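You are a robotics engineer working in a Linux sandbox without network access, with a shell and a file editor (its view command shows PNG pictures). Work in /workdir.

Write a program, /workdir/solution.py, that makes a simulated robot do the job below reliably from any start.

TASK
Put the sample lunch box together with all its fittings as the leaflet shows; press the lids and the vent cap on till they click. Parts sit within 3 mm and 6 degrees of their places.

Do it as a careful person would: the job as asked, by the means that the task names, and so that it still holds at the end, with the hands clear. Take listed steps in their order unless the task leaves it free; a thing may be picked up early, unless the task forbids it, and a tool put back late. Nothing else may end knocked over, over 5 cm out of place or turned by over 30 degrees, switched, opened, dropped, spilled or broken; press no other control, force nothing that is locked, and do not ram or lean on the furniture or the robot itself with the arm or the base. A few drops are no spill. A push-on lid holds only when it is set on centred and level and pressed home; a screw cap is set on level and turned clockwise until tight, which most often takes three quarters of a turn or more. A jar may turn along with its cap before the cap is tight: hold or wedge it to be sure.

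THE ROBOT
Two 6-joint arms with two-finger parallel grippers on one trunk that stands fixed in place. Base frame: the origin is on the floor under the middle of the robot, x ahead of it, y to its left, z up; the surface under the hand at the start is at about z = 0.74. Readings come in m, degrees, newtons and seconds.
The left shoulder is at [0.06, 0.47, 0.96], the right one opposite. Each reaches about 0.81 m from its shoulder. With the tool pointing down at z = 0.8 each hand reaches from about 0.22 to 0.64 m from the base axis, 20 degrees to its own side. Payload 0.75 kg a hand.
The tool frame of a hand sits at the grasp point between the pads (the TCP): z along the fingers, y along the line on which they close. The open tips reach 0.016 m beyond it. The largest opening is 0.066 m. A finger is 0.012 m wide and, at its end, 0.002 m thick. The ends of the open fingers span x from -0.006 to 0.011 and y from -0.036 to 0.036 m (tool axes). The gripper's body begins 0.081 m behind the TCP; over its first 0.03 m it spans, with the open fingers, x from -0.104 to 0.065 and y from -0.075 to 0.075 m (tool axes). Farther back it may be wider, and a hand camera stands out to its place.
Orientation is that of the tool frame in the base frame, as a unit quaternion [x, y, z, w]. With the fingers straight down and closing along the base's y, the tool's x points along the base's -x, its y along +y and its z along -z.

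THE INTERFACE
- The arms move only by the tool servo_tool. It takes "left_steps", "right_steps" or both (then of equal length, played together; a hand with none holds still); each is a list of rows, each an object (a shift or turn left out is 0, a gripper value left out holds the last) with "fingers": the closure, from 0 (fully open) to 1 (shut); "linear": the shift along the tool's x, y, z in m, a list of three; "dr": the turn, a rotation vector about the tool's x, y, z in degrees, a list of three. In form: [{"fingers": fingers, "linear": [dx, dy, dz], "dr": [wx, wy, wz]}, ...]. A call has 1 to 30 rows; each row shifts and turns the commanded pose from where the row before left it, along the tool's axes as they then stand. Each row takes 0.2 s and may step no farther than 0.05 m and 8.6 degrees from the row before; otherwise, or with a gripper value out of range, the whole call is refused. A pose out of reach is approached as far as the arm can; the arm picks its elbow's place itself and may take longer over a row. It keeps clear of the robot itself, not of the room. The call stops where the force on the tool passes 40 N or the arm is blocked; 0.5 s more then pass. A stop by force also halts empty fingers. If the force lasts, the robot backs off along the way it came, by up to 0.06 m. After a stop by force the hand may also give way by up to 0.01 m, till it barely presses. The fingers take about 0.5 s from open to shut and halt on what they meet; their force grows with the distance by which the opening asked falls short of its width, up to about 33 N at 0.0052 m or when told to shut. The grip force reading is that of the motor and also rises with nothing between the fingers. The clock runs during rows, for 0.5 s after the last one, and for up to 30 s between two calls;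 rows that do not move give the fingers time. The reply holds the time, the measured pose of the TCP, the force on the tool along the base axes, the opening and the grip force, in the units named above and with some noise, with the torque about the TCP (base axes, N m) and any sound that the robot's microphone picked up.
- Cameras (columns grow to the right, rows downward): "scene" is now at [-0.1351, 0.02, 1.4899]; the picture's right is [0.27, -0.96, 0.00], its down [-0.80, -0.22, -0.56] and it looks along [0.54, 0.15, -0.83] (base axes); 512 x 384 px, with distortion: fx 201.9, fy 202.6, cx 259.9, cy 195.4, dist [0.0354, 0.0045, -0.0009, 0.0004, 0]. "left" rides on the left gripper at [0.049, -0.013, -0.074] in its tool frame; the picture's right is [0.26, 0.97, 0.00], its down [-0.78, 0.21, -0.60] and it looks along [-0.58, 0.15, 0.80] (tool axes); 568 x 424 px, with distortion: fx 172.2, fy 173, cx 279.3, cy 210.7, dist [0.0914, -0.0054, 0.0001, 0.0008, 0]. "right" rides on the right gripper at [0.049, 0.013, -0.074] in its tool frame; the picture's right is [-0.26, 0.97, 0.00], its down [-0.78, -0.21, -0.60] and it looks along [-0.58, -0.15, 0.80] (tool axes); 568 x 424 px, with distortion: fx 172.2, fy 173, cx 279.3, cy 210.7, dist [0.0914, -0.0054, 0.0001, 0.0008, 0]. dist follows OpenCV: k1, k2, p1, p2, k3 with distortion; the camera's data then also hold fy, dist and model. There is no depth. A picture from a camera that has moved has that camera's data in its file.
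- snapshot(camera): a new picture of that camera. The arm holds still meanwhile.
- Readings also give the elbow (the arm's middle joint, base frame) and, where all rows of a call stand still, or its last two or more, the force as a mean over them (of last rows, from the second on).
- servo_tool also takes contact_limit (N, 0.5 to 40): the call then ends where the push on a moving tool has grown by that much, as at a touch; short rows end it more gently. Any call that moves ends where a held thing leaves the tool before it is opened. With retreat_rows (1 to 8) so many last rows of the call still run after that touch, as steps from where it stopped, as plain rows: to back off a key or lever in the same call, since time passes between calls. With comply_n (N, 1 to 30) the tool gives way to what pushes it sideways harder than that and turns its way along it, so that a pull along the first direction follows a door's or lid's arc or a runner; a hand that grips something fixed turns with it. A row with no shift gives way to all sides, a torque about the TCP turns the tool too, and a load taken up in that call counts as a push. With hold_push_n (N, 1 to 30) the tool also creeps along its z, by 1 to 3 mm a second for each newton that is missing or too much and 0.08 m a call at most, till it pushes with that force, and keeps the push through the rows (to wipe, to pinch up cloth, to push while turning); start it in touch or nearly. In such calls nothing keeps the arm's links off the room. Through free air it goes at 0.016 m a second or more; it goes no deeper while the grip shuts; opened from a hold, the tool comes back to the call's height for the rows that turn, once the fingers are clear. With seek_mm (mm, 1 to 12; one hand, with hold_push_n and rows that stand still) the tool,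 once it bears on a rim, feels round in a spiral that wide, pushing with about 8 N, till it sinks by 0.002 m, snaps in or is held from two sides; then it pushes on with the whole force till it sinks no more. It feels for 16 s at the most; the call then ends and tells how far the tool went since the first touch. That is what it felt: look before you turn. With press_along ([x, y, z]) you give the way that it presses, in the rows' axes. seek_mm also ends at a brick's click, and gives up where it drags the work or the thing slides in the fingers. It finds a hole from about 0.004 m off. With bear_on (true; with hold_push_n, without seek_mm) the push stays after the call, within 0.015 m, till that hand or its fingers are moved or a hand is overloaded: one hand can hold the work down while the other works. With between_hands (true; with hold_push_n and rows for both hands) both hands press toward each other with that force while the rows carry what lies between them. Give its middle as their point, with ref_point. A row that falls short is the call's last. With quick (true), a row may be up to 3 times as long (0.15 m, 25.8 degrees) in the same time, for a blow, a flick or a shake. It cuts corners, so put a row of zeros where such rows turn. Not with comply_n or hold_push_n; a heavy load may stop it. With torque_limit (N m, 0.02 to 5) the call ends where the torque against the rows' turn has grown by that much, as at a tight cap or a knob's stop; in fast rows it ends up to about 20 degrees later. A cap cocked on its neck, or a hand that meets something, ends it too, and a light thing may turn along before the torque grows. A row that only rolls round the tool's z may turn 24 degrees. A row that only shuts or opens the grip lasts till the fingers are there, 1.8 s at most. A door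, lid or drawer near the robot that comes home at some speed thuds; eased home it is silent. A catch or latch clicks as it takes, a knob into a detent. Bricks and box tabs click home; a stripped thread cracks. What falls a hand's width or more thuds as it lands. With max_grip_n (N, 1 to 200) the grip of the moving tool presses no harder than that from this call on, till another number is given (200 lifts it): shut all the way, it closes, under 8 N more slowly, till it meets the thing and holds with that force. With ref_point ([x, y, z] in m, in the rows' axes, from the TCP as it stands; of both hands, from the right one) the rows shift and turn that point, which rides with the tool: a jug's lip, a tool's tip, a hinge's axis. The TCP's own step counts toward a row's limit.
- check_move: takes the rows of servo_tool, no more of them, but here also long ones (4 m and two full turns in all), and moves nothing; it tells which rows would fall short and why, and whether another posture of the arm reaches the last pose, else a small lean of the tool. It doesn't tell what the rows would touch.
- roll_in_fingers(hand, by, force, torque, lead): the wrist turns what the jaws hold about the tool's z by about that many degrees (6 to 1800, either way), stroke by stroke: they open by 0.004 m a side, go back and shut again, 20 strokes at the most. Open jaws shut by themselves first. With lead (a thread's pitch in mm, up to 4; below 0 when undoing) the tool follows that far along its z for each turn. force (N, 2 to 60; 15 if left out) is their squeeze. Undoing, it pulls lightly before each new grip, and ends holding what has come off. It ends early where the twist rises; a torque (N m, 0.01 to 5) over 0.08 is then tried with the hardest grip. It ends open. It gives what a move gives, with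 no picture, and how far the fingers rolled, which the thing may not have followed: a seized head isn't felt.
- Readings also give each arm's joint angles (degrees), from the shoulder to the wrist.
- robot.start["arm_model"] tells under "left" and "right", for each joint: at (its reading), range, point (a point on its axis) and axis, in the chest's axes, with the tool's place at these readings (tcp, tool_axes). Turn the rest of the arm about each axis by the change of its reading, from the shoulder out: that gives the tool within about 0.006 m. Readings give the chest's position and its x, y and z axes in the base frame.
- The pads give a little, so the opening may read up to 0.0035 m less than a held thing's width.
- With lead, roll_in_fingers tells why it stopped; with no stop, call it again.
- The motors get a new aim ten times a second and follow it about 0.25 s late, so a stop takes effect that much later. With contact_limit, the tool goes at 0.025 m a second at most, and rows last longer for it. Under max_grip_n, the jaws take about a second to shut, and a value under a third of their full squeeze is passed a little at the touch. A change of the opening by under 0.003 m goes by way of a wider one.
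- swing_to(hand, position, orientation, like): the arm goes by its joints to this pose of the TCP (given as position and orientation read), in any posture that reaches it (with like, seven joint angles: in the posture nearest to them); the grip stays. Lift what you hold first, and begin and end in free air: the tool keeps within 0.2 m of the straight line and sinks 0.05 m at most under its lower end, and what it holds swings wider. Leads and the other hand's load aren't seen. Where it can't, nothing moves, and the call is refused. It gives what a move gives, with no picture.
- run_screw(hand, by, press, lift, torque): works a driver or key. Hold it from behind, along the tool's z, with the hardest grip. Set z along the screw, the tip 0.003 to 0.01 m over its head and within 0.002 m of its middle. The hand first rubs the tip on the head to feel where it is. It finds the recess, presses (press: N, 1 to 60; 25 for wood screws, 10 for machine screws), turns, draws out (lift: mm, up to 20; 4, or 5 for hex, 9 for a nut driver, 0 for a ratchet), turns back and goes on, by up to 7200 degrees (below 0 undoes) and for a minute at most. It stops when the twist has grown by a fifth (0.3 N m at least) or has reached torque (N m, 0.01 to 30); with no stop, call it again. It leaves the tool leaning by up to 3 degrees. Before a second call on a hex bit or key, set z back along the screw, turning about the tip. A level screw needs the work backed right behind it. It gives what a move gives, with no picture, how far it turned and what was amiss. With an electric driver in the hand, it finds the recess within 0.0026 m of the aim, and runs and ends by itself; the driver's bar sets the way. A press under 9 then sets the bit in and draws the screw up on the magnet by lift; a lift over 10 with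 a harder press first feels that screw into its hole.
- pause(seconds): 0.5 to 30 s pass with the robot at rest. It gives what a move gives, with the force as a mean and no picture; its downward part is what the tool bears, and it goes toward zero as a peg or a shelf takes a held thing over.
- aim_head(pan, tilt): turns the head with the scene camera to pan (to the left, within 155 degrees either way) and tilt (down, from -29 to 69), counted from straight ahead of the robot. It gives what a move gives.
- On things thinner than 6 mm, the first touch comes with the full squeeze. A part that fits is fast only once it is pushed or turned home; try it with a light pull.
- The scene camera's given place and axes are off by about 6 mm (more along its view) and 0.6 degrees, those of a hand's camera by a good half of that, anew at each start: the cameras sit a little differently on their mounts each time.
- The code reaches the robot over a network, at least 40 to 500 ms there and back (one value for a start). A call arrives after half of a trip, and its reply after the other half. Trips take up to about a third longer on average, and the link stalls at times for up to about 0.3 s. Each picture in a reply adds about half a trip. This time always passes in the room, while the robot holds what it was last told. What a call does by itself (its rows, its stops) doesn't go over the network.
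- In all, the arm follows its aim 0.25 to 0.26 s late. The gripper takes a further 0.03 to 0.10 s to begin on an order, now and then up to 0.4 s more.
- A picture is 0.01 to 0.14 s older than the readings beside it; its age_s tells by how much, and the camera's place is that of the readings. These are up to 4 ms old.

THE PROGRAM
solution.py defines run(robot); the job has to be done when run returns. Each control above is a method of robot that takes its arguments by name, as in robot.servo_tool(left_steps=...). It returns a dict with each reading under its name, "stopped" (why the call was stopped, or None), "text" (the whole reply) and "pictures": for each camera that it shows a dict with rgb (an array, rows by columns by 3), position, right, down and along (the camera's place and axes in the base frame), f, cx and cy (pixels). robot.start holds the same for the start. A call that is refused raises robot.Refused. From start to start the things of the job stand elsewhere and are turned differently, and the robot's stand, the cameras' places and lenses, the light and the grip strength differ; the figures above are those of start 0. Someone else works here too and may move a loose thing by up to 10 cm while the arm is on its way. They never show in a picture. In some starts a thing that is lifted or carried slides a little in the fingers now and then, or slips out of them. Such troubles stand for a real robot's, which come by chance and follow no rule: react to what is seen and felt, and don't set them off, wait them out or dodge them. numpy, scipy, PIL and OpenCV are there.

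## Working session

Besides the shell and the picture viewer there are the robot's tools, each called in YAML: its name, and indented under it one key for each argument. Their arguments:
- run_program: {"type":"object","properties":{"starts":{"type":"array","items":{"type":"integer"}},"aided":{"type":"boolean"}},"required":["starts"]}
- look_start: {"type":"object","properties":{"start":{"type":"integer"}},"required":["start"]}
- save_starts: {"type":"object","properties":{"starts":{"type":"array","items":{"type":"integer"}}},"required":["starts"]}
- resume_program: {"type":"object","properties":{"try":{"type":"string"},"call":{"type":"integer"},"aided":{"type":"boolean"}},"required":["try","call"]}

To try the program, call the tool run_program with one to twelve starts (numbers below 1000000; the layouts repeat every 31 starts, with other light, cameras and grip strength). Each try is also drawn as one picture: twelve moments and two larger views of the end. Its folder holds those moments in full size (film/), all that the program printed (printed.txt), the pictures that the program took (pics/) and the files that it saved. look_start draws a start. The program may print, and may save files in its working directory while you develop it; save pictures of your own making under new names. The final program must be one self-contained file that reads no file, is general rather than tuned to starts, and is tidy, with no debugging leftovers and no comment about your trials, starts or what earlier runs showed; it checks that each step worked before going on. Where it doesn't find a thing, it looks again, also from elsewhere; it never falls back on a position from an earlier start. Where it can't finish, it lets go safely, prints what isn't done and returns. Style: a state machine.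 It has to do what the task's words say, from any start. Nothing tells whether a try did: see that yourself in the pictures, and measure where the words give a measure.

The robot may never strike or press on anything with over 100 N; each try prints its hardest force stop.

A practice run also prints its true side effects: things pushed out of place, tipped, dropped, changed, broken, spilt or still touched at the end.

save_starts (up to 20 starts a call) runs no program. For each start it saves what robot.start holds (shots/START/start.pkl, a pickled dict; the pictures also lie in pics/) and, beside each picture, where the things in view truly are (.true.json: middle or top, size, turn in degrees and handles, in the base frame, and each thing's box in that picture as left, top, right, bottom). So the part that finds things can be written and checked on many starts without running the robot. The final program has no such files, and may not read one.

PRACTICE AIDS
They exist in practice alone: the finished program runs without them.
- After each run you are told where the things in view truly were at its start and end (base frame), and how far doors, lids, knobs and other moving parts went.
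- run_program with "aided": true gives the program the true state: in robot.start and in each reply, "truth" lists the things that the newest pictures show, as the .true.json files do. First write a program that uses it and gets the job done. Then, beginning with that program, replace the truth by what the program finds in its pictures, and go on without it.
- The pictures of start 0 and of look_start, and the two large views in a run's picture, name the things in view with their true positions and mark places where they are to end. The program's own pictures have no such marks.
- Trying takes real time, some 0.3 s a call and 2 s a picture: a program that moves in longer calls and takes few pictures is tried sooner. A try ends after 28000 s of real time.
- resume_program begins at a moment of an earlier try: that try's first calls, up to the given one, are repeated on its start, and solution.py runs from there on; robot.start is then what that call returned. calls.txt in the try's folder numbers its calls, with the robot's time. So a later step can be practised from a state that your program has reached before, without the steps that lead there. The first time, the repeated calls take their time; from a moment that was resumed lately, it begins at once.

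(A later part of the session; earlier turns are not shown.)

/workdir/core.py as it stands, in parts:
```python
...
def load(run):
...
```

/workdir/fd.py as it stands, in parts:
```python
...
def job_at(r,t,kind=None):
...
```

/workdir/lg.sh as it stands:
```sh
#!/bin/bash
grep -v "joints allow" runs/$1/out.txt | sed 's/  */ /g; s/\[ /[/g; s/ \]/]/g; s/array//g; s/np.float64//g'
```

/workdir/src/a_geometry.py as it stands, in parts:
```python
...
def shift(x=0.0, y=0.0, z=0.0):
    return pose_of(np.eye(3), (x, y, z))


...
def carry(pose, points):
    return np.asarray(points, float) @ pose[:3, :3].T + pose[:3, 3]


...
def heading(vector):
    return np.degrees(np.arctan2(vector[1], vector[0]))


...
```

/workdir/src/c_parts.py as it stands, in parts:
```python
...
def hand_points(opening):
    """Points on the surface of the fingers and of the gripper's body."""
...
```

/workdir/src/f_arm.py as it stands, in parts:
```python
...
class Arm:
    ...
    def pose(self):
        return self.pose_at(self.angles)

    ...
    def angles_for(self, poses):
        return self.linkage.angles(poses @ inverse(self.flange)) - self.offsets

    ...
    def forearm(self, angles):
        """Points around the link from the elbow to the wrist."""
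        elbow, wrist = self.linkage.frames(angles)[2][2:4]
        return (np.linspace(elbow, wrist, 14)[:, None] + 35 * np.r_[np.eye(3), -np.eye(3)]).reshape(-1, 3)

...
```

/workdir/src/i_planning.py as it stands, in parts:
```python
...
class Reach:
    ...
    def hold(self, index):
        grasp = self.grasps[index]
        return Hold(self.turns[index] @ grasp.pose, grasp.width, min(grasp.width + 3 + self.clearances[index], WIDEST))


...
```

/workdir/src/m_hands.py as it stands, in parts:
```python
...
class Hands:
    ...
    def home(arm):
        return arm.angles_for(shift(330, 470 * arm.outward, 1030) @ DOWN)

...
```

View /workdir/v/a.png

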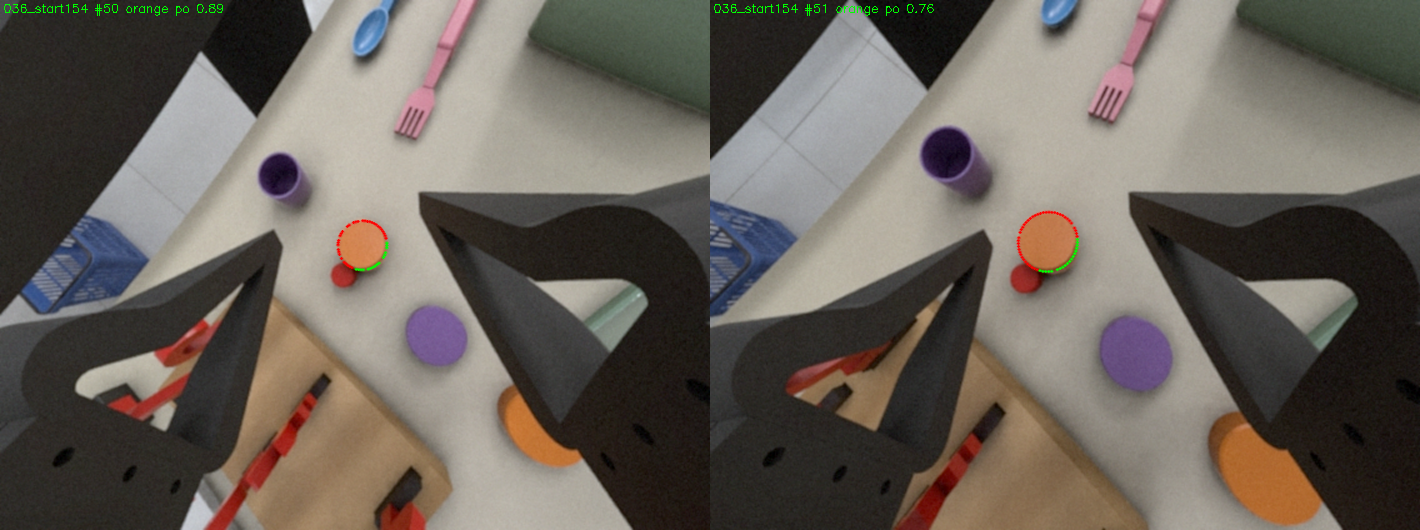

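```bash
cd /workdir && grep -n "^BODY" -A4 src/c_parts.py; grep -n "def forearm" -A12 src/f_arm.py; cat > t.py <<'E'
from fd import *
j,t=job_at('036_start154',370.5)
b=j.bench; print(t,b.rack.placed and (b.rack.pose[:3,3],heading(b.rack.pose[:3,0])))
a=j.route.arm; T=j.part.pose@j.route.hold.pose; print(T.round(2), a.angles_for(T))
for h in (0,13,35):
    P=carry(shift(z=h)@T,hand_points(46)); body=hand_points(46)[:,2]<-75
    k=np.argsort(P[body][:,2])[:3]; print(h,P[body][k],hand_points(46)[body][k])
print(a.forearm(a.angles_for(T)).min(0))
j,t=job_at('036_start149',1476.4)
a=j.arms[0]; print(t,a.angles,a.pose.round(2),j.arms[1].angles,j.hands.home(j.arms[1]),j.missing and j.missing.name, j.part.pose.round(1))
E
OMP_NUM_THREADS=1 python3 t.py; python3 - <<'E'
import json,glob
f=sorted(glob.glob('/workdir/shots/*/pics/*scene.true.json'))[:1]
for x in f:
    d=json.load(open(x))
    for t in (d if isinstance(d,list) else d.get('things',d)):
        s=str(t)
        if 'numeral' in s or 'yuan' in s or 'rack' in s: print(s[:260])
E
```

```text
10:BODY = [((-24, 23), (-80, 80), (-100, -73)), ((23, 68), (-27, 27), (-95, -70)),
11-        ((-112, -30), (-25, 25), (-138, -93)), ((-45, 45), (-45, 45), (-170, -130))]
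12-
13-
14-def finger_sections(side, opening):
105:    def forearm(self, angles):
106-        """Points around the link from the elbow to the wrist."""
107-        elbow, wrist = self.linkage.frames(angles)[2][2:4]
108-        return (np.linspace(elbow, wrist, 14)[:, None] + 35 * np.r_[np.eye(3), -np.eye(3)]).reshape(-1, 3)
109-
110-    def grip(self, opening):
111-        self.send([self.command], opening)
112-
113-    def relax(self):
114-        """Puts the command in the middle of the joints' friction, where they don't creep."""
115-        self.send([self.resting_command(self.angles)])
116-
117-    def bend(self, angles, force):
369.9 False
[[  -0.6    0.6   -0.6  381.6]
 [   0.4    0.8    0.4 -163.5]
 [   0.7   -0.    -0.7  768.9]
 [   0.     0.     0.     1. ]] [28.1 48.7 84.1 39.9 73.9 45.1]
0 [[ 510.3 -234.9  755.4]
 [ 504.  -242.7  755.4]
 [ 497.7 -250.5  755.4]] [[-112.   25.  -93.]
 [-112.   15.  -93.]
 [-112.    5.  -93.]]
13 [[ 510.3 -234.9  768.4]
 [ 504.  -242.7  768.4]
 [ 497.7 -250.5  768.4]] [[-112.   25.  -93.]
 [-112.   15.  -93.]
 [-112.    5.  -93.]]
35 [[ 510.3 -234.9  790.4]
 [ 504.  -242.7  790.4]
 [ 497.7 -250.5  790.4]] [[-112.   25.  -93.]
 [-112.   15.  -93.]
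 [-112.    5.  -93.]]
[ 258.3 -380.6  874.6]
1476.2 [ -43.5   42.5  121.7 -149.8   95.2  160.5] [[ -0.1   1.    0.2 336.7]
 [ -0.3   0.2  -0.9  59. ]
 [ -0.9  -0.1   0.3 917. ]
 [  0.    0.    0.    1. ]] [ -1.5 -16.7 113.4   3.   83.8  -0.6] [ -1.7 -16.7 113.4   3.1  83.9  -0.7] fork [[  0.   -1.   -0.2 342.1]
 [ -0.7  -0.2   0.7  25.3]
 [ -0.7   0.1  -0.6 890.8]
 [  0.    0.    0.    1. ]]
{'name': 'two numeral', 'centre': [0.385, -0.317, 0.78], 'size': [0.038, 0.008, 0.071], 'yaw': -90.0, 'tilt': 0, 'foot_top_z': [0.745, 0.816], 'box': [368, 204, 383, 215]}
{'name': 'seven numeral', 'centre': [0.385, -0.373, 0.78], 'size': [0.038, 0.008, 0.07], 'yaw': -90.0, 'tilt': 0, 'foot_top_z': [0.745, 0.815], 'box': [382, 207, 400, 218]}
{'name': 'yuan sign', 'centre': [0.465, -0.317, 0.78], 'size': [0.038, 0.008, 0.07], 'yaw': -90.0, 'tilt': 0, 'foot_top_z': [0.745, 0.815], 'box': [367, 188, 382, 199]}
```

```bash
cd /workdir && cat > t.py <<'E'
from fd import *
for f in sorted(glob.glob('runs/03[46]_*/log.pkl')+glob.glob('runs/02[89]_*/log.pkl')):
    r=f.split('/')[1]
    try: j,t=job_at(r,200)
    except Exception as e: print(r,e); continue
    b=j.bench; print(r,int(r.split('start')[1])%31,'rack',b.rack.placed and (b.rack.pose[:2,3].round(),round(heading(b.rack.pose[:3,0]))),'holder',b.holder.placed, 'missing',[t.name for t in b.things if not t.placed])
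E
OMP_NUM_THREADS=1 python3 t.py; cat src/k_finding.py
```

```text
028_start80 18 rack False holder False missing ['divider holder', 'numeral rack', 'grooved divider', 'short divider', 'orange pot', 'purple pot', 'orange pot lid', 'purple pot lid', 'cutlery rest', 'spoon', 'fork', 'box lid', 'vent cap']
028_start81 19 rack (array([ 471., -192.]), 0) holder True missing []
028_start84 22 rack (array([ 475., -292.]), 1) holder True missing []
028_start88 26 rack (array([ 413., -346.]), 0) holder True missing []
028_start90 28 rack (array([ 464., -344.]), 0) holder True missing []
028_start91 29 rack (array([ 458., -298.]), -1) holder True missing []
029_start102 9 rack (array([ 464., -295.]), 0) holder True missing []
029_start107 14 rack (array([ 458., -345.]), 0) holder True missing []
029_start111 18 rack False holder False missing ['divider holder', 'numeral rack', 'grooved divider', 'short divider', 'orange pot', 'purple pot', 'orange pot lid', 'purple pot lid', 'cutlery rest', 'spoon', 'fork', 'box lid', 'vent cap']
029_start112 19 rack (array([ 469., -193.]), 0) holder True missing []
029_start113 20 rack (array([ 462., -293.]), 0) holder True missing []
029_start115 22 rack False holder False missing ['divider holder', 'numeral rack', 'grooved divider', 'short divider', 'orange pot', 'purple pot', 'orange pot lid', 'purple pot lid', 'cutlery rest', 'spoon', 'fork', 'box lid', 'vent cap']
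029_start117 24 rack (array([ 513., -294.]), 1) holder True missing []
029_start119 26 rack (array([ 410., -344.]), 0) holder True missing []
029_start120 27 rack (array([ 470., -293.]), 0) holder True missing []
029_start121 28 rack (array([ 461., -348.]), -1) holder True missing []
029_start122 29 rack (array([ 460., -297.]), -1) holder True missing []
029_start97 4 rack False holder False missing ['divider holder', 'numeral rack', 'grooved divider', 'short divider', 'orange pot', 'purple pot', 'orange pot lid', 'purple pot lid', 'cutlery rest', 'spoon', 'fork', 'box lid', 'vent cap']
034_start128 4 rack (array([ 516., -291.]), 0) holder True missing []
034_start136 12 rack (array([ 470., -342.]), 0) holder True missing []
034_start137 13 rack (array([ 464., -295.]), 0) holder True missing []
034_start138 14 rack (array([ 459., -344.]), 0) holder True missing []
034_start139 15 rack (array([ 412., -346.]), 0) holder True missing []
034_start140 16 rack (array([ 462., -348.]), -1) holder True missing []
034_start141 17 rack (array([ 410., -244.]), 0) holder True missing []
034_start142 18 rack False holder False missing ['divider holder', 'numeral rack', 'grooved divider', 'short divider', 'orange pot', 'purple pot', 'orange pot lid', 'purple pot lid', 'cutlery rest', 'spoon', 'fork', 'box lid', 'vent cap']
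034_start143 19 rack False holder False missing ['divider holder', 'numeral rack', 'grooved divider', 'short divider', 'orange pot', 'purple pot', 'orange pot lid', 'purple pot lid', 'cutlery rest', 'spoon', 'fork', 'box lid', 'vent cap']
034_start144 20 rack (array([ 462., -295.]), 0) holder True missing []
034_start145 21 rack (array([ 412., -295.]), -1) holder True missing []
034_start146 22 rack (array([ 474., -296.]), 1) holder True missing []
036_start147 23 rack (array([ 411., -345.]), 0) holder True missing []
036_start148 24 rack (array([ 514., -294.]), 0) holder True missing []
036_start149 25 rack (array([ 467., -343.]), 1) holder True missing []
036_start150 26 rack False holder False missing ['divider holder', 'numeral rack', 'grooved divider', 'short divider', 'orange pot', 'purple pot', 'orange pot lid', 'purple pot lid', 'cutlery rest', 'spoon', 'fork', 'box lid', 'vent cap']
036_start151 27 rack (array([ 471., -292.]), 0) holder True missing []
036_start152 28 rack (array([ 461., -347.]), -1) holder True missing []
036_start153 29 rack (array([ 459., -297.]), -1) holder True missing []
036_start154 30 rack False holder False missing ['divider holder', 'numeral rack', 'grooved divider', 'short divider', 'orange pot', 'purple pot', 'orange pot lid', 'purple pot lid', 'cutlery rest', 'spoon', 'fork', 'box lid', 'vent cap']


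# ---------------------------------------------------------------- finding things

def table_tint(views):
    """The commonest colour on the middle of the table, in the camera's own values."""
    grid = np.stack(np.meshgrid(np.arange(330, 640, 5), np.arange(-260, 330, 5), TABLE), -1).reshape(-1, 3)
    values = []
    for view in views:
        pixels = view.pixels(grid)
        values += list(sample(cv2.blur(view.rgb, (3, 3)), pixels)[view.shows(pixels)] * view.tint)
    values = np.array(values)
    values = values[values.mean(1) > 0.75 * np.percentile(values.mean(1), 80)]
    tint = max(values[::len(values) // 60], key=lambda value: (angle_between(values, value) < 1.2).sum())
    for _ in range(2):
        tint = np.median(values[angle_between(values, tint) < 1.5], axis=0)
    return tint


class Finder:
    """Finds things by their colour and footprint in views that are laid onto the table."""

    Sighting = namedtuple("Sighting", "merit thing pose")

    def __init__(self, bench, views, centre=np.zeros(3), radius=np.inf):
        self.bench, self.views, self.likeness = bench, views, {}
        self.region = (norm((GRID - centre)[..., :2], axis=-1) < radius) & bench.area

    def bare_table(self):
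        """The cells in which some view shows the table's top."""
        bare = np.zeros(GRID.shape[:2], bool)
        for view in self.views:
            pixels = view.pixels(GRID)
            rgb = sample(cv2.blur(view.rgb, (3, 3)), pixels)
            bare |= view.shows(pixels) & (angle_between(rgb, np.ones(3)) < 2) & (rgb.mean(-1) > 0.5)
        return bare

    def patches(self, view, colour):
        """Where a view shows a colour, apart from known things."""
        if (view, colour) not in self.likeness:
            self.likeness[view, colour] = view.likeness(colour)
        image, holder = self.likeness[view, colour], self.bench.holder
        if colour == "white" and holder.placed:
            before_wood = cv2.erode(view.silhouette(holder.shape, holder.pose), np.ones((5, 5), np.uint8))
            image = np.maximum(image, before_wood * np.clip((view.rgb[..., 2] - 0.7) / 0.25, 0, 1))
        for thing in self.bench.known():
            if thing.shape.colour == colour:
                image = image * (1 - view.silhouette(thing.shape, thing.pose, 1))
        return image

    def layer(self, colour, heights):
        """How much of a colour the views show at some height above each cell."""
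        total, count = np.zeros((2, *GRID.shape[:2]), np.float32)
        for view in self.views:
            pixels = view.pixels(GRID + heights[..., None] * Z)
            weight = view.shows(pixels) * unit(view.pose[:3, 3] - GRID)[..., 2] ** 3
            total, count = total + weight * sample(self.patches(view, colour), pixels), count + weight
        return (total / (count + 0.05)).astype(np.float32)

    def stencil(self, shape, pose):
        """Weights that sum to 1 inside a footprint and to -1 in a band around it."""
        half = int((shape.radius + 16) / CELL)
        inside = np.zeros((4 * (2 * half + 1),) * 2, np.uint8)
        for solid in shape.solids:
            corners = 4 * (carry(pose, solid.corners)[:, 1::-1] / CELL + half) + 2
            cv2.fillConvexPoly(inside, cv2.convexHull(corners.astype(np.int32)), 1)
        away = cv2.distanceTransform(1 - inside, cv2.DIST_L2, 3) * CELL / 4
        band = (away > 1.5) & (away < 8)
        weights = (inside / inside.sum() - band / band.sum()).astype(np.float32)
        return 16 * cv2.resize(weights, None, fx=0.25, fy=0.25, interpolation=cv2.INTER_AREA)

    def candidates(self, thing, lie, count, perch=0):
        """The places that best match the footprint of a thing that lies in one way, or is perched on the box."""
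        height = max(thing.shape.solids, key=lambda solid: solid.hull.volume).corners @ lie[2, :3] + lie[2, 3]
        floor = np.maximum(self.bench.floor(thing, lie), perch)
        layer = self.layer(thing.shape.colour, floor + height.max())
        yaws = [0] if thing.round and abs(lie[2, 2]) > 0.9 else np.arange(0, 180, 4)
        scores = np.array([cv2.filter2D(layer, -1, self.stencil(thing.shape, spin(Z, yaw) @ lie)) for yaw in yaws])
        best, rack = scores.max(0) * self.region, self.bench.rack
        if rack.placed:
            best *= rack.shape.gap(carry(inverse(rack.pose), GRID + 8 * Z)) > 4
        if perch:
            best *= (floor == perch) & (norm(GRID - self.bench.box.pose[:3, 3], axis=-1) < 130)
        for _ in range(count):
            cell = np.unravel_index(best.argmax(), best.shape)
            if best[cell] > 0.12:
                yaw = yaws[scores[(slice(None), *cell)].argmax()]
                yield best[cell], shift(z=floor[cell]) @ on_table(*GRID[cell][:2], yaw)
            best[norm(GRID - GRID[cell], axis=-1) < max(0.6 * thing.shape.radius, 25)] = 0

    def overlap(self, matcher, pose):
        """How well a shape's silhouette and the patch of its colour agree, from 0 to 1."""
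        view, eye = matcher.view, matcher.view.pose[:3, 3]
        pixels = np.argwhere(view.silhouette(matcher.shape, pose, 6) > view.masked)
        pixels = pixels[::len(pixels) // 1000 + 1]
        points = eye + view.rays(pixels[:, ::-1])
        depth = matcher.shape.depth(eye, points, pose)
        expected = np.isfinite(depth)
        for shape, place in matcher.others:
            expected &= depth < shape.depth(eye, points, place)
        seen = self.patches(view, matcher.shape.colour)[tuple(pixels.T)]
        return np.minimum(seen, expected).sum() / (np.maximum(seen, expected).sum() + 1)

    def confirm(self, thing, pose):
        """Fits a thing in the views that show it best: how well it suits them, and its pose."""
        matchers = [self.bench.matcher(view, thing) for view in self.views]
        counts = [len(matcher.visible(pose)[0]) for matcher in matchers]
        frame = adjoint(inverse(pose) @ shift(*carry(pose, thing.shape.middle)))
        covariance, merits = frame @ spread(*resting_doubt(pose, 2.5, 2.5)) @ frame.T, []
        for index in np.argsort(counts)[:-4:-1]:
            if counts[index] >= max(10, 0.5 * max(counts)):
                fit = matchers[index].fit(pose, covariance)
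                pose, covariance = fit.pose, fit.covariance + frame @ spread(0.8, 0.8, 0.2, 0.1, 0.1, 0.3) @ frame.T
                merits.append(fit.count and fit.support + self.overlap(matchers[index], pose) / 2)
        return np.mean(merits or [0]), pose

    def tumbled(self, shape, guess):
        """The pose near a guess, in any attitude, in which a shape's edges best line the patches of its colour."""
        middle, random = carry(guess, shape.middle), np.random.default_rng(0)
        points, _, first, second = random.permutation(shape.edges)[:60].transpose(1, 0, 2)
        points = np.r_[points - unit(first + second), points + 3 * unit(first + second)] - shape.middle
        weights = np.repeat((1, -0.6), len(points) // 2) / len(self.views)
        levers = norm(np.cross(points[:, None], np.eye(3)), axis=-1).max(0)
        turns = Rotation.from_matrix(guess[:3, :3]) * Rotation.from_rotvec(random.normal(0, 25, (400, 3)) / levers)
        places = np.tile(middle, (400, 1))
        for doubt, count in zip(np.geomspace(8, 0.5, 24), np.geomspace(400, 8, 24).astype(int)):
            parents = np.repeat(np.arange(count), 2000 // count)
            steps = random.normal(size=(2, len(parents), 3)) * doubt * (np.diff(parents, prepend=-1) == 0)[:, None]
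            turns, places = turns[parents] * Rotation.from_rotvec(steps[0] / levers), places[parents] + steps[1]
            moved = points @ turns.as_matrix().transpose(0, 2, 1) + places[:, None]
            scores = np.minimum(moved[..., 2].min(1) + 4 - TABLE, 0)
            for view in self.views:
                blur = 0.6 * doubt * view.focal[0] / norm(view.pose[:3, 3] - middle)
                patches = np.where(view.masked, 0.4, self.patches(view, shape.colour))
                scores += sample(cv2.GaussianBlur(patches, (0, 0), blur), view.pixels(moved)) @ weights
            order = np.argsort(-scores)
            best = order[np.sort(np.unique(parents[order], return_index=True)[1])]
            turns, places = turns[best], places[best]
        return pose_of(turns[0].as_matrix(), places[0]) @ shift(*-shape.middle)

    def leaning(self, thing, guess):
        """The best pose of a thing that doesn't lie level near a guess."""
        tilted = [thing.flipped(guess, axis @ guess[:3, :3], 8) for axis in (X, Y, -X, -Y)]
        return max((self.confirm(thing, pose) for pose in (self.tumbled(thing.shape, guess), *tilted)),
                   key=lambda confirmed: confirmed[0])[1]

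    def ranked(self, thing, lies, count, perches):
        """The candidates that are worth a closer look, the best first, each with its lie."""
        places = [(score, place, lie) for lie, perch in itertools.product(lies, perches)
                  for score, place in self.candidates(thing, lie, count, perch)]
        places.sort(key=lambda place: -place[0])
        return [place for place in places if place[0] >= (0.25 if thing.round else 0.45) * places[0][0]]

    def sightings(self, thing, fallen, before):
        """How a thing may be lying; one that may have fallen can also lean on something, as it may have before."""
        lies = thing.lies if fallen or thing.plate else thing.lies[:1]
        places = self.ranked(thing, lies, 4, [0])
        guesses = [(score, place @ turned @ lie, place[2, 3] > TABLE + 10) for score, place, lie in places
                   for turned in TWOFOLD[:1 + (len(thing.turns) == 1 or not upright(lie))]]
        if fallen:
            starts = places[:2] + self.ranked(thing, lies, 1, [25, 50])[:1]
            rough = [(score, self.leaning(thing, place @ lie)) for score, place, lie in starts]
            if before is not None:
                rough.append((0, before))
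            guesses += [(score, variant, True) for score, pose in rough for variant in thing.lookalikes(pose)]
        for score, guess, odd in guesses:
            merit, pose = self.confirm(thing, guess)
            yield self.Sighting(merit + score / 2 - 0.15 * odd, thing, pose)

    def find(self, things, fallen=False):
        """Gives each of the things the best place that no other of them explains better."""
        before = {thing: thing.pose for thing in things if thing.placed}
        for thing in things:
            thing.carrier = thing.local = None
        found = [sighting for thing in things for sighting in self.sightings(thing, fallen, before.get(thing))]
        for merit, thing, pose in sorted(found, key=lambda sighting: -sighting.merit):
            middle = carry(pose, thing.shape.middle)
            if thing.local is None and merit > 0.75 and not any(
                    other.shape.colour == thing.shape.colour and norm((other.middle - middle)[:2]) < 22
                    for other in things if other.local is not None):
                thing.pose = pose
        return found

    def roughly(self, thing):
        """About where a large thing stands, from views whose cameras' poses are still in doubt."""
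        fits = [Matcher(view, thing.shape).fit(place, spread(14, 14, 5, 2.5, 2.5, 4), 3, 0.55)
                for _, place in self.candidates(thing, SAME, 3) for view in self.views]
        best = max(fits, key=lambda fit: (fit.support - 0.35) * fit.count, default=None)
        if best is None:
            raise Trouble(f"the {thing.name} is not to be seen")
        return on_table(*best.pose[:2, 3], heading(best.pose[:3, 0]) % 180 - 180)

    def take_stock(self):
        """Finds the parts and their neighbours, and how far the free table reaches."""
        bench, bare = self.bench, self.bare_table()
        for axis in (0, 1):
            counts = (bare & self.region).sum(1 - axis)
            lines = np.moveaxis(GRID[..., axis], axis, 0)[counts > 0.25 * counts.max()]
            self.region &= (GRID[..., axis] > lines.min() - 5) & (GRID[..., axis] < lines.max() + 5)
        self.find([bench.holder, bench.rack])
        self.find(bench.parts[1:])
        bench.back = 15 + max(carry(thing.pose, thing.shape.corners)[:, 0].max()
                              for thing in bench.known(bench.grooved))
        self.region &= GRID[..., 0] < bench.back
        self.find([bench.grooved])
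        bench.area = cv2.dilate(self.region.astype(np.uint8), np.ones((5, 41), np.uint8)) > 0
        bench.bare = bare | (Room([(thing.shape, thing.pose) for thing in bench.known()]).heights(GRID)[..., -1] > 0)

    def relocate(self, thing):
        """Finds one thing anew; False, with its pose as before, if it isn't in the views."""
        before = thing.carrier, thing.local
        self.find([thing], thing is not self.bench.landmark)
        if thing.local is None:
            thing.carrier, thing.local = before
            return False
        return True


def rib_ripple(view, pose, heights):
    """How much the shade changes across the ribs of a grooved divider, were it at this pose."""
    across, up = np.meshgrid(np.arange(-14, 14.1, 0.5), np.linspace(*heights, 8))
    pixels = view.pixels(carry(pose, np.stack([across, np.full_like(up, 4), up], -1)))
    if not view.shows(pixels).all() or unit(carry(inverse(pose), view.pose[:3, 3]))[1] < 0.25:
        return 0.0
    shade = np.log(sample(view.rgb, pixels).mean((0, 2)) + 0.05)
    return abs(gaussian_filter1d(shade, 1) - gaussian_filter1d(shade, 8, mode="nearest"))[6:-6].mean()


def read_ribs(divider, views):
    """Turns the grooved divider's pose so that its ribs are where the views show them, if they do."""
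    poses = [divider.pose @ flip for flip in FLIPS]
    top, middle, bottom = np.array([[max(rib_ripple(view, pose, zone) for view in views) for pose in poses]
                                    for zone in ((26, 31), (15, 21), (4, 9))])
    best = np.argmax(middle + top - bottom)
    if min(top[best], middle[best]) < 0.045:
        return False
    divider.pose = poses[best]
    return True


def end_ripples(thing, pose, views):
    """How uneven the shade is on the upper end of a round thing at this pose, in the views that face it."""
    radius, _, top = thing.shape.corners.max(0)
    grid = np.stack(np.meshgrid(*[np.linspace(-radius, radius, 25)] * 2, top), -1).reshape(-1, 3)
    points = carry(pose, grid[norm(grid[:, :2], axis=1) < radius - 3])
    for view in views:
        pixels = view.pixels(points)
        seen = view.shows(pixels) & (sample(view.likeness(thing.shape.colour), pixels) > 0.3)
        if seen.mean() > 0.4 and unit(view.pose[:3, 3] - points.mean(0)) @ pose[:3, 2] > 0.3:
            yield np.log(sample(cv2.blur(view.rgb, (2, 2)), pixels)[seen].mean(1) + 0.05).std()


def read_mouth(thing, views):
    """Turns a round thing's pose so that its open end is where the views show a hollow."""
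    ends = thing.pose, thing.flipped(thing.pose, X)
    hollowness = [sum(np.tanh((ripple - 0.09) / 0.04) for ripple in end_ripples(thing, end, views)) for end in ends]
    thing.pose = ends[np.argmin(hollowness) if thing.snaps else np.argmax(hollowness)]
```

```bash
cd /workdir && cat > t.py <<'E'
from fd import *
for f in sorted(glob.glob('runs/0[23]*_*/log.pkl')):
    r=f.split('/')[1]
    try: j,t=job_at(r,450)
    except Exception as e: continue
    b=j.bench
    if not (b.rack.placed and b.holder.placed): print(r,t,int(r.split('start')[1])%31,'missing',[t.name for t in b.things if not t.placed])
    else: print(int(r.split('start')[1])%31,end=' ')
E
OMP_NUM_THREADS=1 python3 t.py; ./lg.sh 036_start154 | awk '$1<=280' | cut -c1-150 | grep -v "cal" | tail -22; cat core.py
```

```text
11 12 13 14 15 16 5 9 22 26 27 30 17 18 19 20 21 22 24 25 27 28 29 30 20 25 30 0 1 2 3 4 5 6 7 8 4 9 10 11 12 13 14 15 16 17 21 23 18 19 22 26 28 29 9 14 18 19 20 22 24 26 27 28 29 4 4 4 12 13 14 15 16 17 18 19 20 21 22 23 24 25 26 27 28 29 036_start154 445.5 30 missing ['numeral rack']
0 CALIBRATE
76 RECOVER !! the box is not where it was
76 CALIBRATE
188 find#33 grooved divider [147. 135. 91. 89.] err [2.6 -2. 0.9] up [0. -0. 1.] tilt 0
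243 find#41 grooved divider [147. 139. 94. 93.] err [3.1 -2. 0.9] up [-0. -0. 1.] tilt 0
243 off box [2.1 -2.6 0.6] 0.04
243 !! MISSING numeral rack
243 CHOOSE
243 PLAN orange pot
243 route DIRECT left 9.54 open 46 at [-0. 0. 24.2] tilt 29.91
243 APPROACH
278 fit#42 orange pot 0.72 107 d [1.1 2. -0.6 0.1 0.1 0.1] err [1.2 -3.2 0.2] tilt 0
278 PICK
280 line dz -49 miss [-0.6 -0.1 0.7] w 65.9
280 fit#43 orange pot 0.70 113 d [0.1 -0.2 -0.9 0.2 0.1 0.] err [1.3 -3.4 -0.1] tilt 0
import glob,pickle
for f in sorted(glob.glob('/workdir/src/[a-y]_*.py')): exec(compile(open(f).read(),f,'exec'))
np.set_printoptions(precision=1,suppress=True,linewidth=170)
def camT(p):
    u,_,v=np.linalg.svd(np.array([p['right'],p['down'],p['along']],float).T); return pose_of(u@v,1000*np.array(p['position']))
def truthT(e,name):
    t=[t for t in e['truth'] if t['name']==name]
    return on_table(1000*t[0]['centre'][0],1000*t[0]['centre'][1],t[0]['yaw']) if t else None
def draw(view,items,scale=2,crop=None):
    im=view.rgb[...,::-1]*np.array([.92,1,1.04]); im=np.clip(255*(im/1.55)**0.8,0,255).astype(np.uint8)
    im=cv2.resize(im,None,fx=scale,fy=scale,interpolation=cv2.INTER_CUBIC); allp=[]
    for it in items:
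        pts,px,n,k=Matcher(view,it[0],it[2] if len(it)>2 else ()).visible(it[1]); allp.append(px)
        for u,kk in zip((px+.5)*scale-.5,k): cv2.circle(im,tuple(np.round(u*16).astype(int)),14,[(0,0,255),(255,0,0),(0,255,255),(255,0,255),(0,255,0)][kk],-1,cv2.LINE_AA,4)
    if crop:
        px=np.concatenate(allp) if allp else np.zeros((0,2)); c=(px.min(0)+px.max(0))/2*scale if len(px) else view.size*scale/2
        im=cv2.getRectSubPix(im,crop,(float(int(c[0])),float(int(c[1]))))
    return im
def tile(ims,c,f='/workdir/v/a.png'):
    ims=list(ims)
    while len(ims)%c: ims.append(ims[0]*0)
    cv2.imwrite(f,np.vstack([np.hstack(ims[i:i+c]) for i in range(0,len(ims),c)]))
import types,sys,time
def load(run):
    D=pickle.load(open(glob.glob(f'/workdir/runs/{run}/log.pkl')[0],'rb')); r=types.SimpleNamespace(start=D['start']); arms={}
    for h,c in D['cal'].items():
        a=arms[h]=Arm(r,h); a.offsets,a.mount,a.tint=c[:3]
        if len(c)>3: a.flange=c[3]
    for e in D['log']:
        e['arm']=arms.get(e['h'])
        if e['pic']['rgb'].ndim<3: e['pic']['rgb']=cv2.imdecode(e['pic']['rgb'],1)
    return D['log']
def vw(e):
    if 'view' not in e: e['view']=e['arm'].view_of(e['pic'],e['opening'])
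    return e['view']
def tT(e,n):
    t=e['truth'][n]; return on_table(1000*t['centre'][0],1000*t['centre'][1],t['yaw'])
def tone(rgb,gain=1): return np.clip(255*(np.clip(gain*rgb[...,::-1]*np.array([.92,1,1.04]),0,9)/1.55)**0.8,0,255).astype(np.uint8)
def zoom(v,c,mm,size,items=(),xdir=None,gain=1):
    eye=v.pose[:3,3]; z=unit(c-eye)
    x=unit(np.cross(z,Z)) if xdir is None else unit(xdir-z*(xdir@z))
    y=np.cross(z,x)
    if y[2]>0: x,y=-x,-y
    s=mm/size[0]; u,w=np.meshgrid((np.arange(size[0])-size[0]/2)*s,(np.arange(size[1])-size[1]/2)*s)
    im=np.ascontiguousarray(tone(sample(v.rgb,v.pixels(c+u[...,None]*x+w[...,None]*y),cv2.INTER_CUBIC),gain))
    for it in items:
        pts,px,n,k=Matcher(v,it[0],it[2] if len(it)>2 else ()).visible(it[1]); P=carry(it[1],pts)-eye; P=P/(P@z)[:,None]*norm(c-eye)
        for p,kk in zip(P,k): cv2.circle(im,(int(16*(p@x/s+size[0]/2)),int(16*(p@y/s+size[1]/2))),12,[(0,0,255),(255,0,0),(0,255,255),(255,0,255),(0,255,0)][kk],-1,cv2.LINE_AA,4)
    return im
import json
NAMES={'grooved divider':'grooved divider','short divider':'short divider','orange pot':'orange sauce pot','purple pot':'purple sauce pot','orange pot lid':'orange pot lid','purple pot lid':'purple pot lid','cutlery rest':'cutlery rest','spoon':'thick spoon','fork':'thick fork','box lid':'lunch box lid','vent cap':'vent cap','box':'sample lunch box','divider holder':'divider holder','numeral holder':'numeral holder'}
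def shot_truth(s):
    d={}
    for f in glob.glob(f'/workdir/shots/{s}/pics/*.true.json'):
        j=json.load(open(f))
        for t in (j if isinstance(j,list) else j.get('things',j.get('truth'))): d[t['name']]=t
    return d
NAMES['numeral rack']='numeral holder'
def NS(r): return 6 if r<'022' else 8
TH={t.name:t for t in Bench().things}
```

```bash
cd /workdir && cp -r src old/src_036 && cat sub.py && cat src/a_geometry.py | sed -n 1,112p && sed -n 1,176p src/f_arm.py
```

```text
def sub(p,a,b,n=1):
    p=p if '/' in p else __import__('glob').glob(f'/workdir/src/{p}_*.py')[0]
    s=open(p).read(); assert a in s,(p,a); open(p,'w').write(s.replace(a,b,n))
def cut(p,a,b,new):
    p=p if '/' in p else __import__('glob').glob(f'/workdir/src/{p}_*.py')[0]
    s=open(p).read(); i=s.index(a); j=s.index(b,i+1) if b else len(s); open(p,'w').write(s[:i]+new+s[j:])
"""Puts the sample lunch box together as its leaflet shows.

Lengths are in mm and angles in degrees; a pose is a 4x4 matrix. The arms read their
poses only roughly, so each one is first calibrated with its own camera, and every grasp
and every placing is then guided by fitting the outlines of the parts to its pictures.
"""
import itertools
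import re
from collections import namedtuple
from enum import Enum

import cv2
import numpy as np
from scipy.ndimage import gaussian_filter1d
from scipy.spatial import ConvexHull, cKDTree
from scipy.spatial.transform import Rotation

# ---------------------------------------------------------------- geometry

TABLE = 740.0
X, Y, Z = np.eye(3)
norm = np.linalg.norm


def unit(vectors):
    vectors = np.asarray(vectors, float)
    return vectors / (norm(vectors, axis=-1, keepdims=True) + 1e-12)


def wrap(angle):
    return (angle + 180) % 360 - 180


def turn(vector):
    """The rotation matrix of a rotation vector."""
    return cv2.Rodrigues(np.radians(np.asarray(vector, float)))[0]


def turn_vector(rotation):
    return Rotation.from_matrix(rotation).as_rotvec(degrees=True)


def pose_of(rotation, position):
    pose = np.eye(4)
    pose[:3, :3], pose[:3, 3] = rotation, position
    return pose


def shift(x=0.0, y=0.0, z=0.0):
    return pose_of(np.eye(3), (x, y, z))


def spin(axis, angle):
    return pose_of(turn(axis * angle), 0)


def inverse(pose):
    return pose_of(pose[:3, :3].T, -pose[:3, :3].T @ pose[:3, 3])


def carry(pose, points):
    return np.asarray(points, float) @ pose[:3, :3].T + pose[:3, 3]


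def from_twist(twist):
    return pose_of(turn(twist[3:]), twist[:3])


def to_twist(pose):
    return np.r_[pose[:3, 3], turn_vector(pose[:3, :3])]


def apart(a, b):
    """The distance and the angle between two poses."""
    twist = to_twist(inverse(a) @ b)
    return norm(twist[:3]), norm(twist[3:])


def between(a, b, share):
    return a @ from_twist(share * to_twist(inverse(a) @ b))


def heading(vector):
    return np.degrees(np.arctan2(vector[1], vector[0]))


def angle_between(a, b):
    return np.degrees(np.arccos(np.clip((unit(a) * unit(b)).sum(-1), -1, 1)))


def on_table(x, y, yaw=0.0):
    return pose_of(turn(Z * yaw), (x, y, TABLE))


def righting(point, skewed, straight):
    """The small turn about a point that takes one direction to another."""
    return shift(*point) @ pose_of(turn(np.degrees(np.cross(skewed, unit(straight)))), 0) @ shift(*-point)


def cross_matrix(v):
    return np.array([[0, -v[2], v[1]], [v[2], 0, -v[0]], [-v[1], v[0], 0]])


def adjoint(pose):
    """Maps a small twist in the frame `pose` to the same motion in its parent frame."""
    rotation = pose[:3, :3]
    lever = np.radians(cross_matrix(pose[:3, 3]) @ rotation)
    return np.block([[rotation, lever], [np.zeros((3, 3)), rotation]])


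def spread(*sigmas):
    return np.diag(np.square(sigmas, dtype=float))


# ---------------------------------------------------------------- the arms

class Trouble(Exception):
    """A step has not worked."""


class Lost(Trouble):
    """A thing is not where it was thought to be."""

    def __init__(self, thing):
        super().__init__(f"the {thing.name} is not where it was")
        self.thing = thing


class Halted(Trouble):
    """The robot has ended a move early."""


class Arm:
    """Moves one arm by true poses, making up for its joints' offsets and friction."""

    STIFFNESS = np.radians([90, 265, 227, 100, 100, 50])
    LEAST_STEPS = np.array([0.04, 0.06, 0.05, 0.12, 0.08, 0.25])

    def __init__(self, robot, side):
        self.robot, self.side = robot, side
        self.linkage = Linkage(robot.start["arm_model"][side], robot.start["chest position"])
        self.outward = np.sign(self.linkage.shoulder[1])
        self.offsets, self.flange = np.zeros(6), SAME
        self.learned = np.zeros((2, 6))
        self.command = self.load = self.hold = None
        self.tint = np.full(3, 150.0)
        self.anchored, self.sounds = False, []
        self.read(robot.start)
        self.given_mount = inverse(self.pose) @ camera_pose(robot.start["pictures"][side])
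        self.mount = self.given_mount

    def read(self, reply):
        side = self.side
        rough = self.linkage.signed(np.array(reply[side + "_joint angles"]))
        tool = self.linkage.tool(rough)
        rotation = Rotation.from_quat(reply[side + "_orientation"]).as_matrix()
        miss = np.r_[1000 * np.array(reply[side + "_position"]) - tool[:3, 3], turn_vector(rotation @ tool[:3, :3].T)]
        jacobian = self.linkage.jacobian(rough)
        self.angles = rough + np.linalg.solve(jacobian.T @ jacobian + 4 * np.eye(6), jacobian.T @ miss)
        self.opening = 1000 * reply[side + "_grip_width"]
        self.sounds += re.findall(r"\b(snap|click|pop)\b", reply["text"])

    @property
    def pose(self):
        return self.pose_at(self.angles)

    def pose_at(self, angles):
        return self.linkage.tool(angles + self.offsets) @ self.flange

    def angles_for(self, poses):
        return self.linkage.angles(poses @ inverse(self.flange)) - self.offsets

    def look(self):
        picture = self.robot.snapshot(camera=self.side)["pictures"][self.side]
        self.angles = self.angles_in(picture)
        return self.view_of(picture, self.opening)

    def angles_in(self, picture):
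        return self.linkage.angles(camera_pose(picture) @ inverse(self.given_mount))

    def view_of(self, picture, opening):
        tool = self.pose_at(self.angles_in(picture))
        return View(picture, tool @ self.mount, self.tint, [(fingers_shape(opening), tool)])

    def resting_command(self, angles):
        return self.linkage.tool(angles - self.linkage.lags(angles).mean(0))

    def swing(self, angles):
        """A move by the joints, after which the command is known exactly."""
        command = self.resting_command(angles)
        self.read(self.robot.swing_to(hand=self.side, position=(command[:3, 3] / 1000).tolist(),
                                      orientation=Rotation.from_matrix(command[:3, :3]).as_quat().tolist()))
        self.command, self.anchored = command, True

    def send(self, commands, opening=None):
        """Plays commanded poses as rows, in the whole steps of 0.1 mm and 0.01 degrees that the robot takes."""
        rows = []
        for goal in commands:
            for left in range(int(max(np.array(apart(self.command, goal)) / (48, 8.4))) + 1, 0, -1):
                twist = to_twist(inverse(self.command) @ goal) / left
                twist = np.r_[twist[:3].round(1), twist[3:].round(2)]
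                rows.append({"linear": (twist[:3] / 1000).tolist(), "dr": twist[3:].tolist()})
                self.command = self.command @ from_twist(twist)
        if opening is not None:
            rows[0]["fingers"] = float(np.clip(1 - opening / WIDEST, 0, 1))
        for first in range(0, len(rows), 30):
            reply = self.robot.servo_tool(**{self.side + "_steps": rows[first:first + 30]})
            self.read(reply)
            if reply["stopped"] or "short by" in reply["text"]:
                self.command, self.anchored = self.resting_command(self.angles), False
                raise Halted(f"the {self.side} arm was halted")

    def note_hold(self):
        """Takes the way the load now sits in the fingers as the way it is held."""
        self.hold = self.hold._replace(pose=inverse(self.load.local))

    def forearm(self, angles):
        """Points around the link from the elbow to the wrist."""
        elbow, wrist = self.linkage.frames(angles)[2][2:4]
        return (np.linspace(elbow, wrist, 14)[:, None] + 35 * np.r_[np.eye(3), -np.eye(3)]).reshape(-1, 3)

    def grip(self, opening):
        self.send([self.command], opening)

    def relax(self):
        """Puts the command in the middle of the joints' friction, where they don't creep."""
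        self.send([self.resting_command(self.angles)])

    def bend(self, angles, force):
        """How far the command must lie beyond the joints for the hand to bear down with a force."""
        return -force * np.degrees(self.linkage.jacobian(angles)[2]) / 1000 / self.STIFFNESS

    def follow(self, path, opening=None, force=0.0):
        """Goes through joint angles, one row each, and learns from where the joints come to rest."""
        commands, before = [], self.angles
        for angles in np.clip(path, Linkage.LOW - 3, Linkage.HIGH + 3):
            lags = self.linkage.lags(angles) + self.learned
            rising = np.clip(0.5 + (angles - before) * len(path) / self.LEAST_STEPS, 0, 1)
            commands.append(angles - lags[0] * (1 - rising) - lags[1] * rising + self.bend(angles, force))
            before = angles
        self.send(map(self.linkage.tool, commands + commands[-1:]), opening)
        miss = np.clip(self.angles - before, -0.25, 0.25)
        self.learned = np.clip(self.learned + 0.2 * miss * np.array([rising == 0, rising == 1]), -0.6, 0.6)

    def line(self, *goals, pace=20.0, touching=False, **options):
        """Goes straight from pose to pose, by `pace` mm a row; a move that may touch teaches nothing."""
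        path, learned = [], self.learned
        for start, goal in zip((self.pose, *goals), goals):
            distance, angle = apart(start, goal)
            path += [between(start, goal, share) for share in eased(int(max(distance, 5 * angle) / pace) + 2)]
        path = self.angles_for(np.array(path))
        if abs(np.diff([self.angles, *path], axis=0)).max() > 25 or abs(path - self.angles).max() > 80:
            raise Trouble(f"the {self.side} arm can't go straight there")
        self.follow(self.steadied(path), **options)
        if touching:
            self.learned = learned

    def steadied(self, path):
        """Lets the wrist, which has little friction, stand in for large joints that would barely move."""
        jacobian, kept, standins = self.linkage.jacobian(path[-1]), [0, 1, 2, 5], [1, 3, 4, 5]
        for joint in (0, 2, 1):
            if joint == 1:
                kept, standins = [0, 1, 5], [3, 4, 5]
            swap = -np.eye(6)[joint]
            swap[standins] = np.linalg.solve(jacobian[np.ix_(kept, standins)], jacobian[kept, joint])
            changes = np.outer(path[:, joint] - self.angles[joint], swap)
            if norm(changes @ jacobian.T, axis=1).max() < 1:
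                path = path + changes
        return path

    def short_of(self, goal, way=Z):
        """How far the fingertips lie from a pose, along a direction."""
        return (carry(self.pose, TIP) - carry(goal, TIP)) @ way

    def push(self, force):
        """Bears down on what the hand touches, for a moment."""
        start, bend = self.angles - self.linkage.lags(self.angles).mean(0), self.bend(self.angles, force)
        self.send(self.linkage.tool(start + share * bend) for share in (0.3, 0.55, 0.75, 0.9, 1, 1, 1))
        self.relax()


def views_of(shots):
    return [arm.view_of(picture, WIDEST) for arm, picture in shots]


def eased(count):
    shares = np.linspace(0, 1, count + 1)[1:]
    return (shares + np.sin(shares * np.pi / 2) ** 2) / 2
```

```bash
cd /workdir && cat > t.py <<'E'
from fd import *
L=load('036_start154')
for i,e in enumerate(L):
    if i>133 and i<175 and 'thick spoon' in e['truth']: print(i,round(e['t']),e['truth']['thick spoon']['centre'],e['truth']['thick spoon']['tilt']) if i%6==0 else 0
E
OMP_NUM_THREADS=1 python3 t.py; cat exp/common.py exp/log.py
```

```text
138 1131 [0.103, 0.202, 0.052] 180
144 1153 [0.103, 0.202, 0.052] 180
150 1195 [0.103, 0.202, 0.052] 180
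156 1232 [0.103, 0.202, 0.052] 180
162 1265 [0.103, 0.202, 0.052] 180
168 1307 [0.103, 0.202, 0.052] 180
174 1330 [0.103, 0.202, 0.052] 180

np.set_printoptions(precision=1,suppress=True,linewidth=170)
import pickle,types,time,traceback
NAMES={'orange pot':'orange sauce pot','purple pot':'purple sauce pot','spoon':'thick spoon','fork':'thick fork','box lid':'lunch box lid','box':'sample lunch box','numeral rack':'numeral holder'}
LOG=[]; SNAPS=[]; G=types.SimpleNamespace(calls=0,t=0,out=None,tag='',truth={},fresh={},reply=None)
def P(*a):
    if G.out is None: G.out=open('out.txt','w')
    print('%.0f'%G.t,*[('%.2f'%x if isinstance(x,float) else x) for x in a],file=G.out,flush=True)
class Rec:
    def __init__(s,robot):
        s.r=robot; s.start=robot.start; s.Refused=robot.Refused; G.truth={t['name']:t for t in robot.start.get('truth',[])}
    def __getattr__(s,n):
        def f(**k):
            r=getattr(s.r,n)(**k); G.calls+=1; G.t=r.get('time',G.t)
            if n=='snapshot': G.fresh={t['name']:t for t in r.get('truth',[])}; G.truth={**G.truth,**G.fresh}
            else:
                G.reply=r
                for l in r['text'].split('\n'):
                    if 'short by' in l or not l.startswith(('time','left','right','chest','head','stops so far')): P('   TEXT',l[:260])
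            return r
        return f
def TT(n): t=G.truth[NAMES.get(n,n)]; return on_table(1000*t['centre'][0],1000*t['centre'][1],t['yaw'])
def wrapm(cls,name):
    def deco(f):
        old=getattr(cls,name); setattr(cls,name,lambda *a,**k:f(old,*a,**k))
    return deco
@wrapm(Arm,'look')
def _(old,a):
    v=old(a); pic=dict(v.picture); pic['rgb']=cv2.imencode('.png',np.asarray(pic['rgb'],np.uint8))[1]
    LOG.append(dict(h=a.side,tag=G.tag,t=G.t,pic=pic,opening=a.opening,truth=G.truth,fresh=list(G.fresh),fits=[])); return v
@wrapm(Matcher,'fit')
def _(old,m,g,c,*r):
    G.fit=old(m,g,c,*r); G.guess=g; G.cov=c; return G.fit
@wrapm(Bench,'fit')
def _(old,b,v,t,d):
    poses={x.name:x.pose for x in b.known()}; f=old(b,v,t,d); tr=G.fresh.get(NAMES.get(t.name,t.name))
    LOG[-1]['fits'].append(dict(name=t.name,guess=G.guess,cov=G.cov,pose=f.pose,support=f.support,count=f.count,poses=poses))
    dm=carry(f.pose,t.shape.middle)-carry(G.guess,t.shape.middle)
    P('  fit#%d'%(len(LOG)-1),t.name,{Hands.SLID:'loose',Hands.GRIPPED:'tight',Hands.DROOPED:'tight'}.get(d,''),float(f.support),f.count,'d',np.r_[dm,turn_vector(f.pose[:3,:3]@G.guess[:3,:3].T)],*(['err',carry(f.pose,t.shape.middle)-1000*np.array(tr['centre']),'tilt',tr['tilt']] if tr else []))
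    return f
@wrapm(Arm,'line')
def _(old,a,*g,**k):
    z=a.pose[2,3]; old(a,*g,**k); P('    line dz %.0f miss'%(g[-1][2,3]-z),carry(a.pose,TIP)-carry(g[-1],TIP),'w %.1f'%a.opening)
@wrapm(Arm,'grip')
def _(old,a,w):
    old(a,w); P('    grip',float(w),'->',a.opening,G.reply[a.side+'_grip_force'])
def save(robot,arms):
    st=dict(robot.start); st['pictures']={k:{**p,'rgb':None} for k,p in st.get('pictures',{}).items()}
    pickle.dump(dict(log=LOG,snaps=SNAPS,start=st,cal={a.side:(a.offsets,a.mount,a.tint,a.flange) for a in arms}),open('log.pkl','wb'))
def rel(n):
    t=G.truth[NAMES.get(n,n)]; b=TT('box'); return carry(inverse(b),1000*np.array(t['centre'])),wrap(t['yaw']-heading(b[:3,0])),t['tilt'],1000*np.array(t['foot_top_z'])-740

for _s in State:
    if _s is State.END: continue
    def _mk(name):
        @wrapm(Job,name)
        def _(old,j):
            SNAPS.append((G.calls,G.t,name,freeze(j))); G.tag=name; P(name.upper(),*([j.part.name] if j.part and name in('plan','search') else []),*(['!!',j.trouble] if name=='recover' else []))
            try: r=old(j)
            except Trouble:
                if name=='check': result(j)
                raise
            if name=='plan': P('  route',j.route.way.name,j.arm.side,float(j.route.cost),'open',j.route.hold.opening,'at',carry(j.route.hold.pose,TIP),'tilt',float(angle_between((j.part.pose@j.route.hold.pose)[:3,2],-Z)),*([j.route.spot[:2,3]] if j.route.spot is not None else []))
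            if name=='calibrate':
                for a in j.arms: P('  cal',a.side,a.offsets,a.flange[:3,3])
                for t in j.bench.things:
                    tr=G.truth.get(NAMES.get(t.name,t.name))
                    if not t.placed: P('  !! MISSING',t.name)
                    elif tr and (norm(t.middle-1000*np.array(tr['centre']))>10 or t is j.bench.box): P('  off',t.name,t.middle-1000*np.array(tr['centre']),float(wrap(heading(t.pose[:3,0])-tr['yaw'])))
            if name=='check': result(j)
            return r
    _mk(_s.name.lower())
def result(j):
    if G.truth: P('RESULT',j.part.name,j.part.fitted,'tries',j.tries,*rel(j.part.name))
@wrapm(Arm,'push')
def _(old,a,f):
    z=a.pose[:3,3]; old(a,f); P('    push',f,a.pose[:3,3]-z,a.sounds)
@wrapm(Finder,'find')
def _(old,f,things,*a):
    r=old(f,things,*a)
    if len(things)==1:
        t=things[0]; tr=G.truth.get(NAMES.get(t.name,t.name))
        P('  find#%d'%(len(LOG)-1),t.name,np.array(sorted([100*s.merit for s in r])[::-1][:4]).round(),*(['err',t.middle-1000*np.array(tr['centre']),'up',t.pose[2,:3],'tilt',tr['tilt']] if tr and t.placed else []))
    return r
import io,zlib,base64
def _objs(j): return [j.robot,j.bench,j.hands,*j.arms,*j.bench.things,Hold,Route,*Way]
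def freeze(j):
    O=_objs(j)
    class Pk(pickle.Pickler):
        def persistent_id(s,o): return next((i for i,x in enumerate(O) if x is o),None)
    b=io.BytesIO(); Pk(b).dump(({**j.__dict__,'trouble':None},j.bench.__dict__,[{k:v for k,v in a.__dict__.items() if k!='linkage'} for a in j.arms],[a.linkage.__dict__ for a in j.arms],[{k:getattr(t,k) for k in('carrier','local','fitted','lies')} for t in j.bench.things],G.truth)); return zlib.compress(b.getvalue())
def thaw(j,data):
    O=_objs(j)
    class U(pickle.Unpickler):
        def persistent_load(s,i): return O[i]
    a,b,c,l,d,G.truth=U(io.BytesIO(zlib.decompress(data))).load(); j.__dict__.update(a); j.bench.__dict__.update(b)
    for x,y in [*zip(j.arms,c),*zip([a.linkage for a in j.arms],l),*zip(j.bench.things,d)]: x.__dict__.update(y)
RESUME=None
def run(robot):
    robot=Rec(robot); t0=time.process_time()
    if RESUME:
        robot.start,(G.calls,G.t,name,data)=pickle.loads(base64.b64decode(RESUME)); j=Job(robot); thaw(j,data)
        def first(): del j.calibrate; return State[name.upper()]
        j.calibrate=first
    else: j=Job(robot)
    try: j.run()
    except Exception: P(traceback.format_exc()); print('CRASH')
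    P('cpu',time.process_time()-t0)
    save(robot,j.arms)
```

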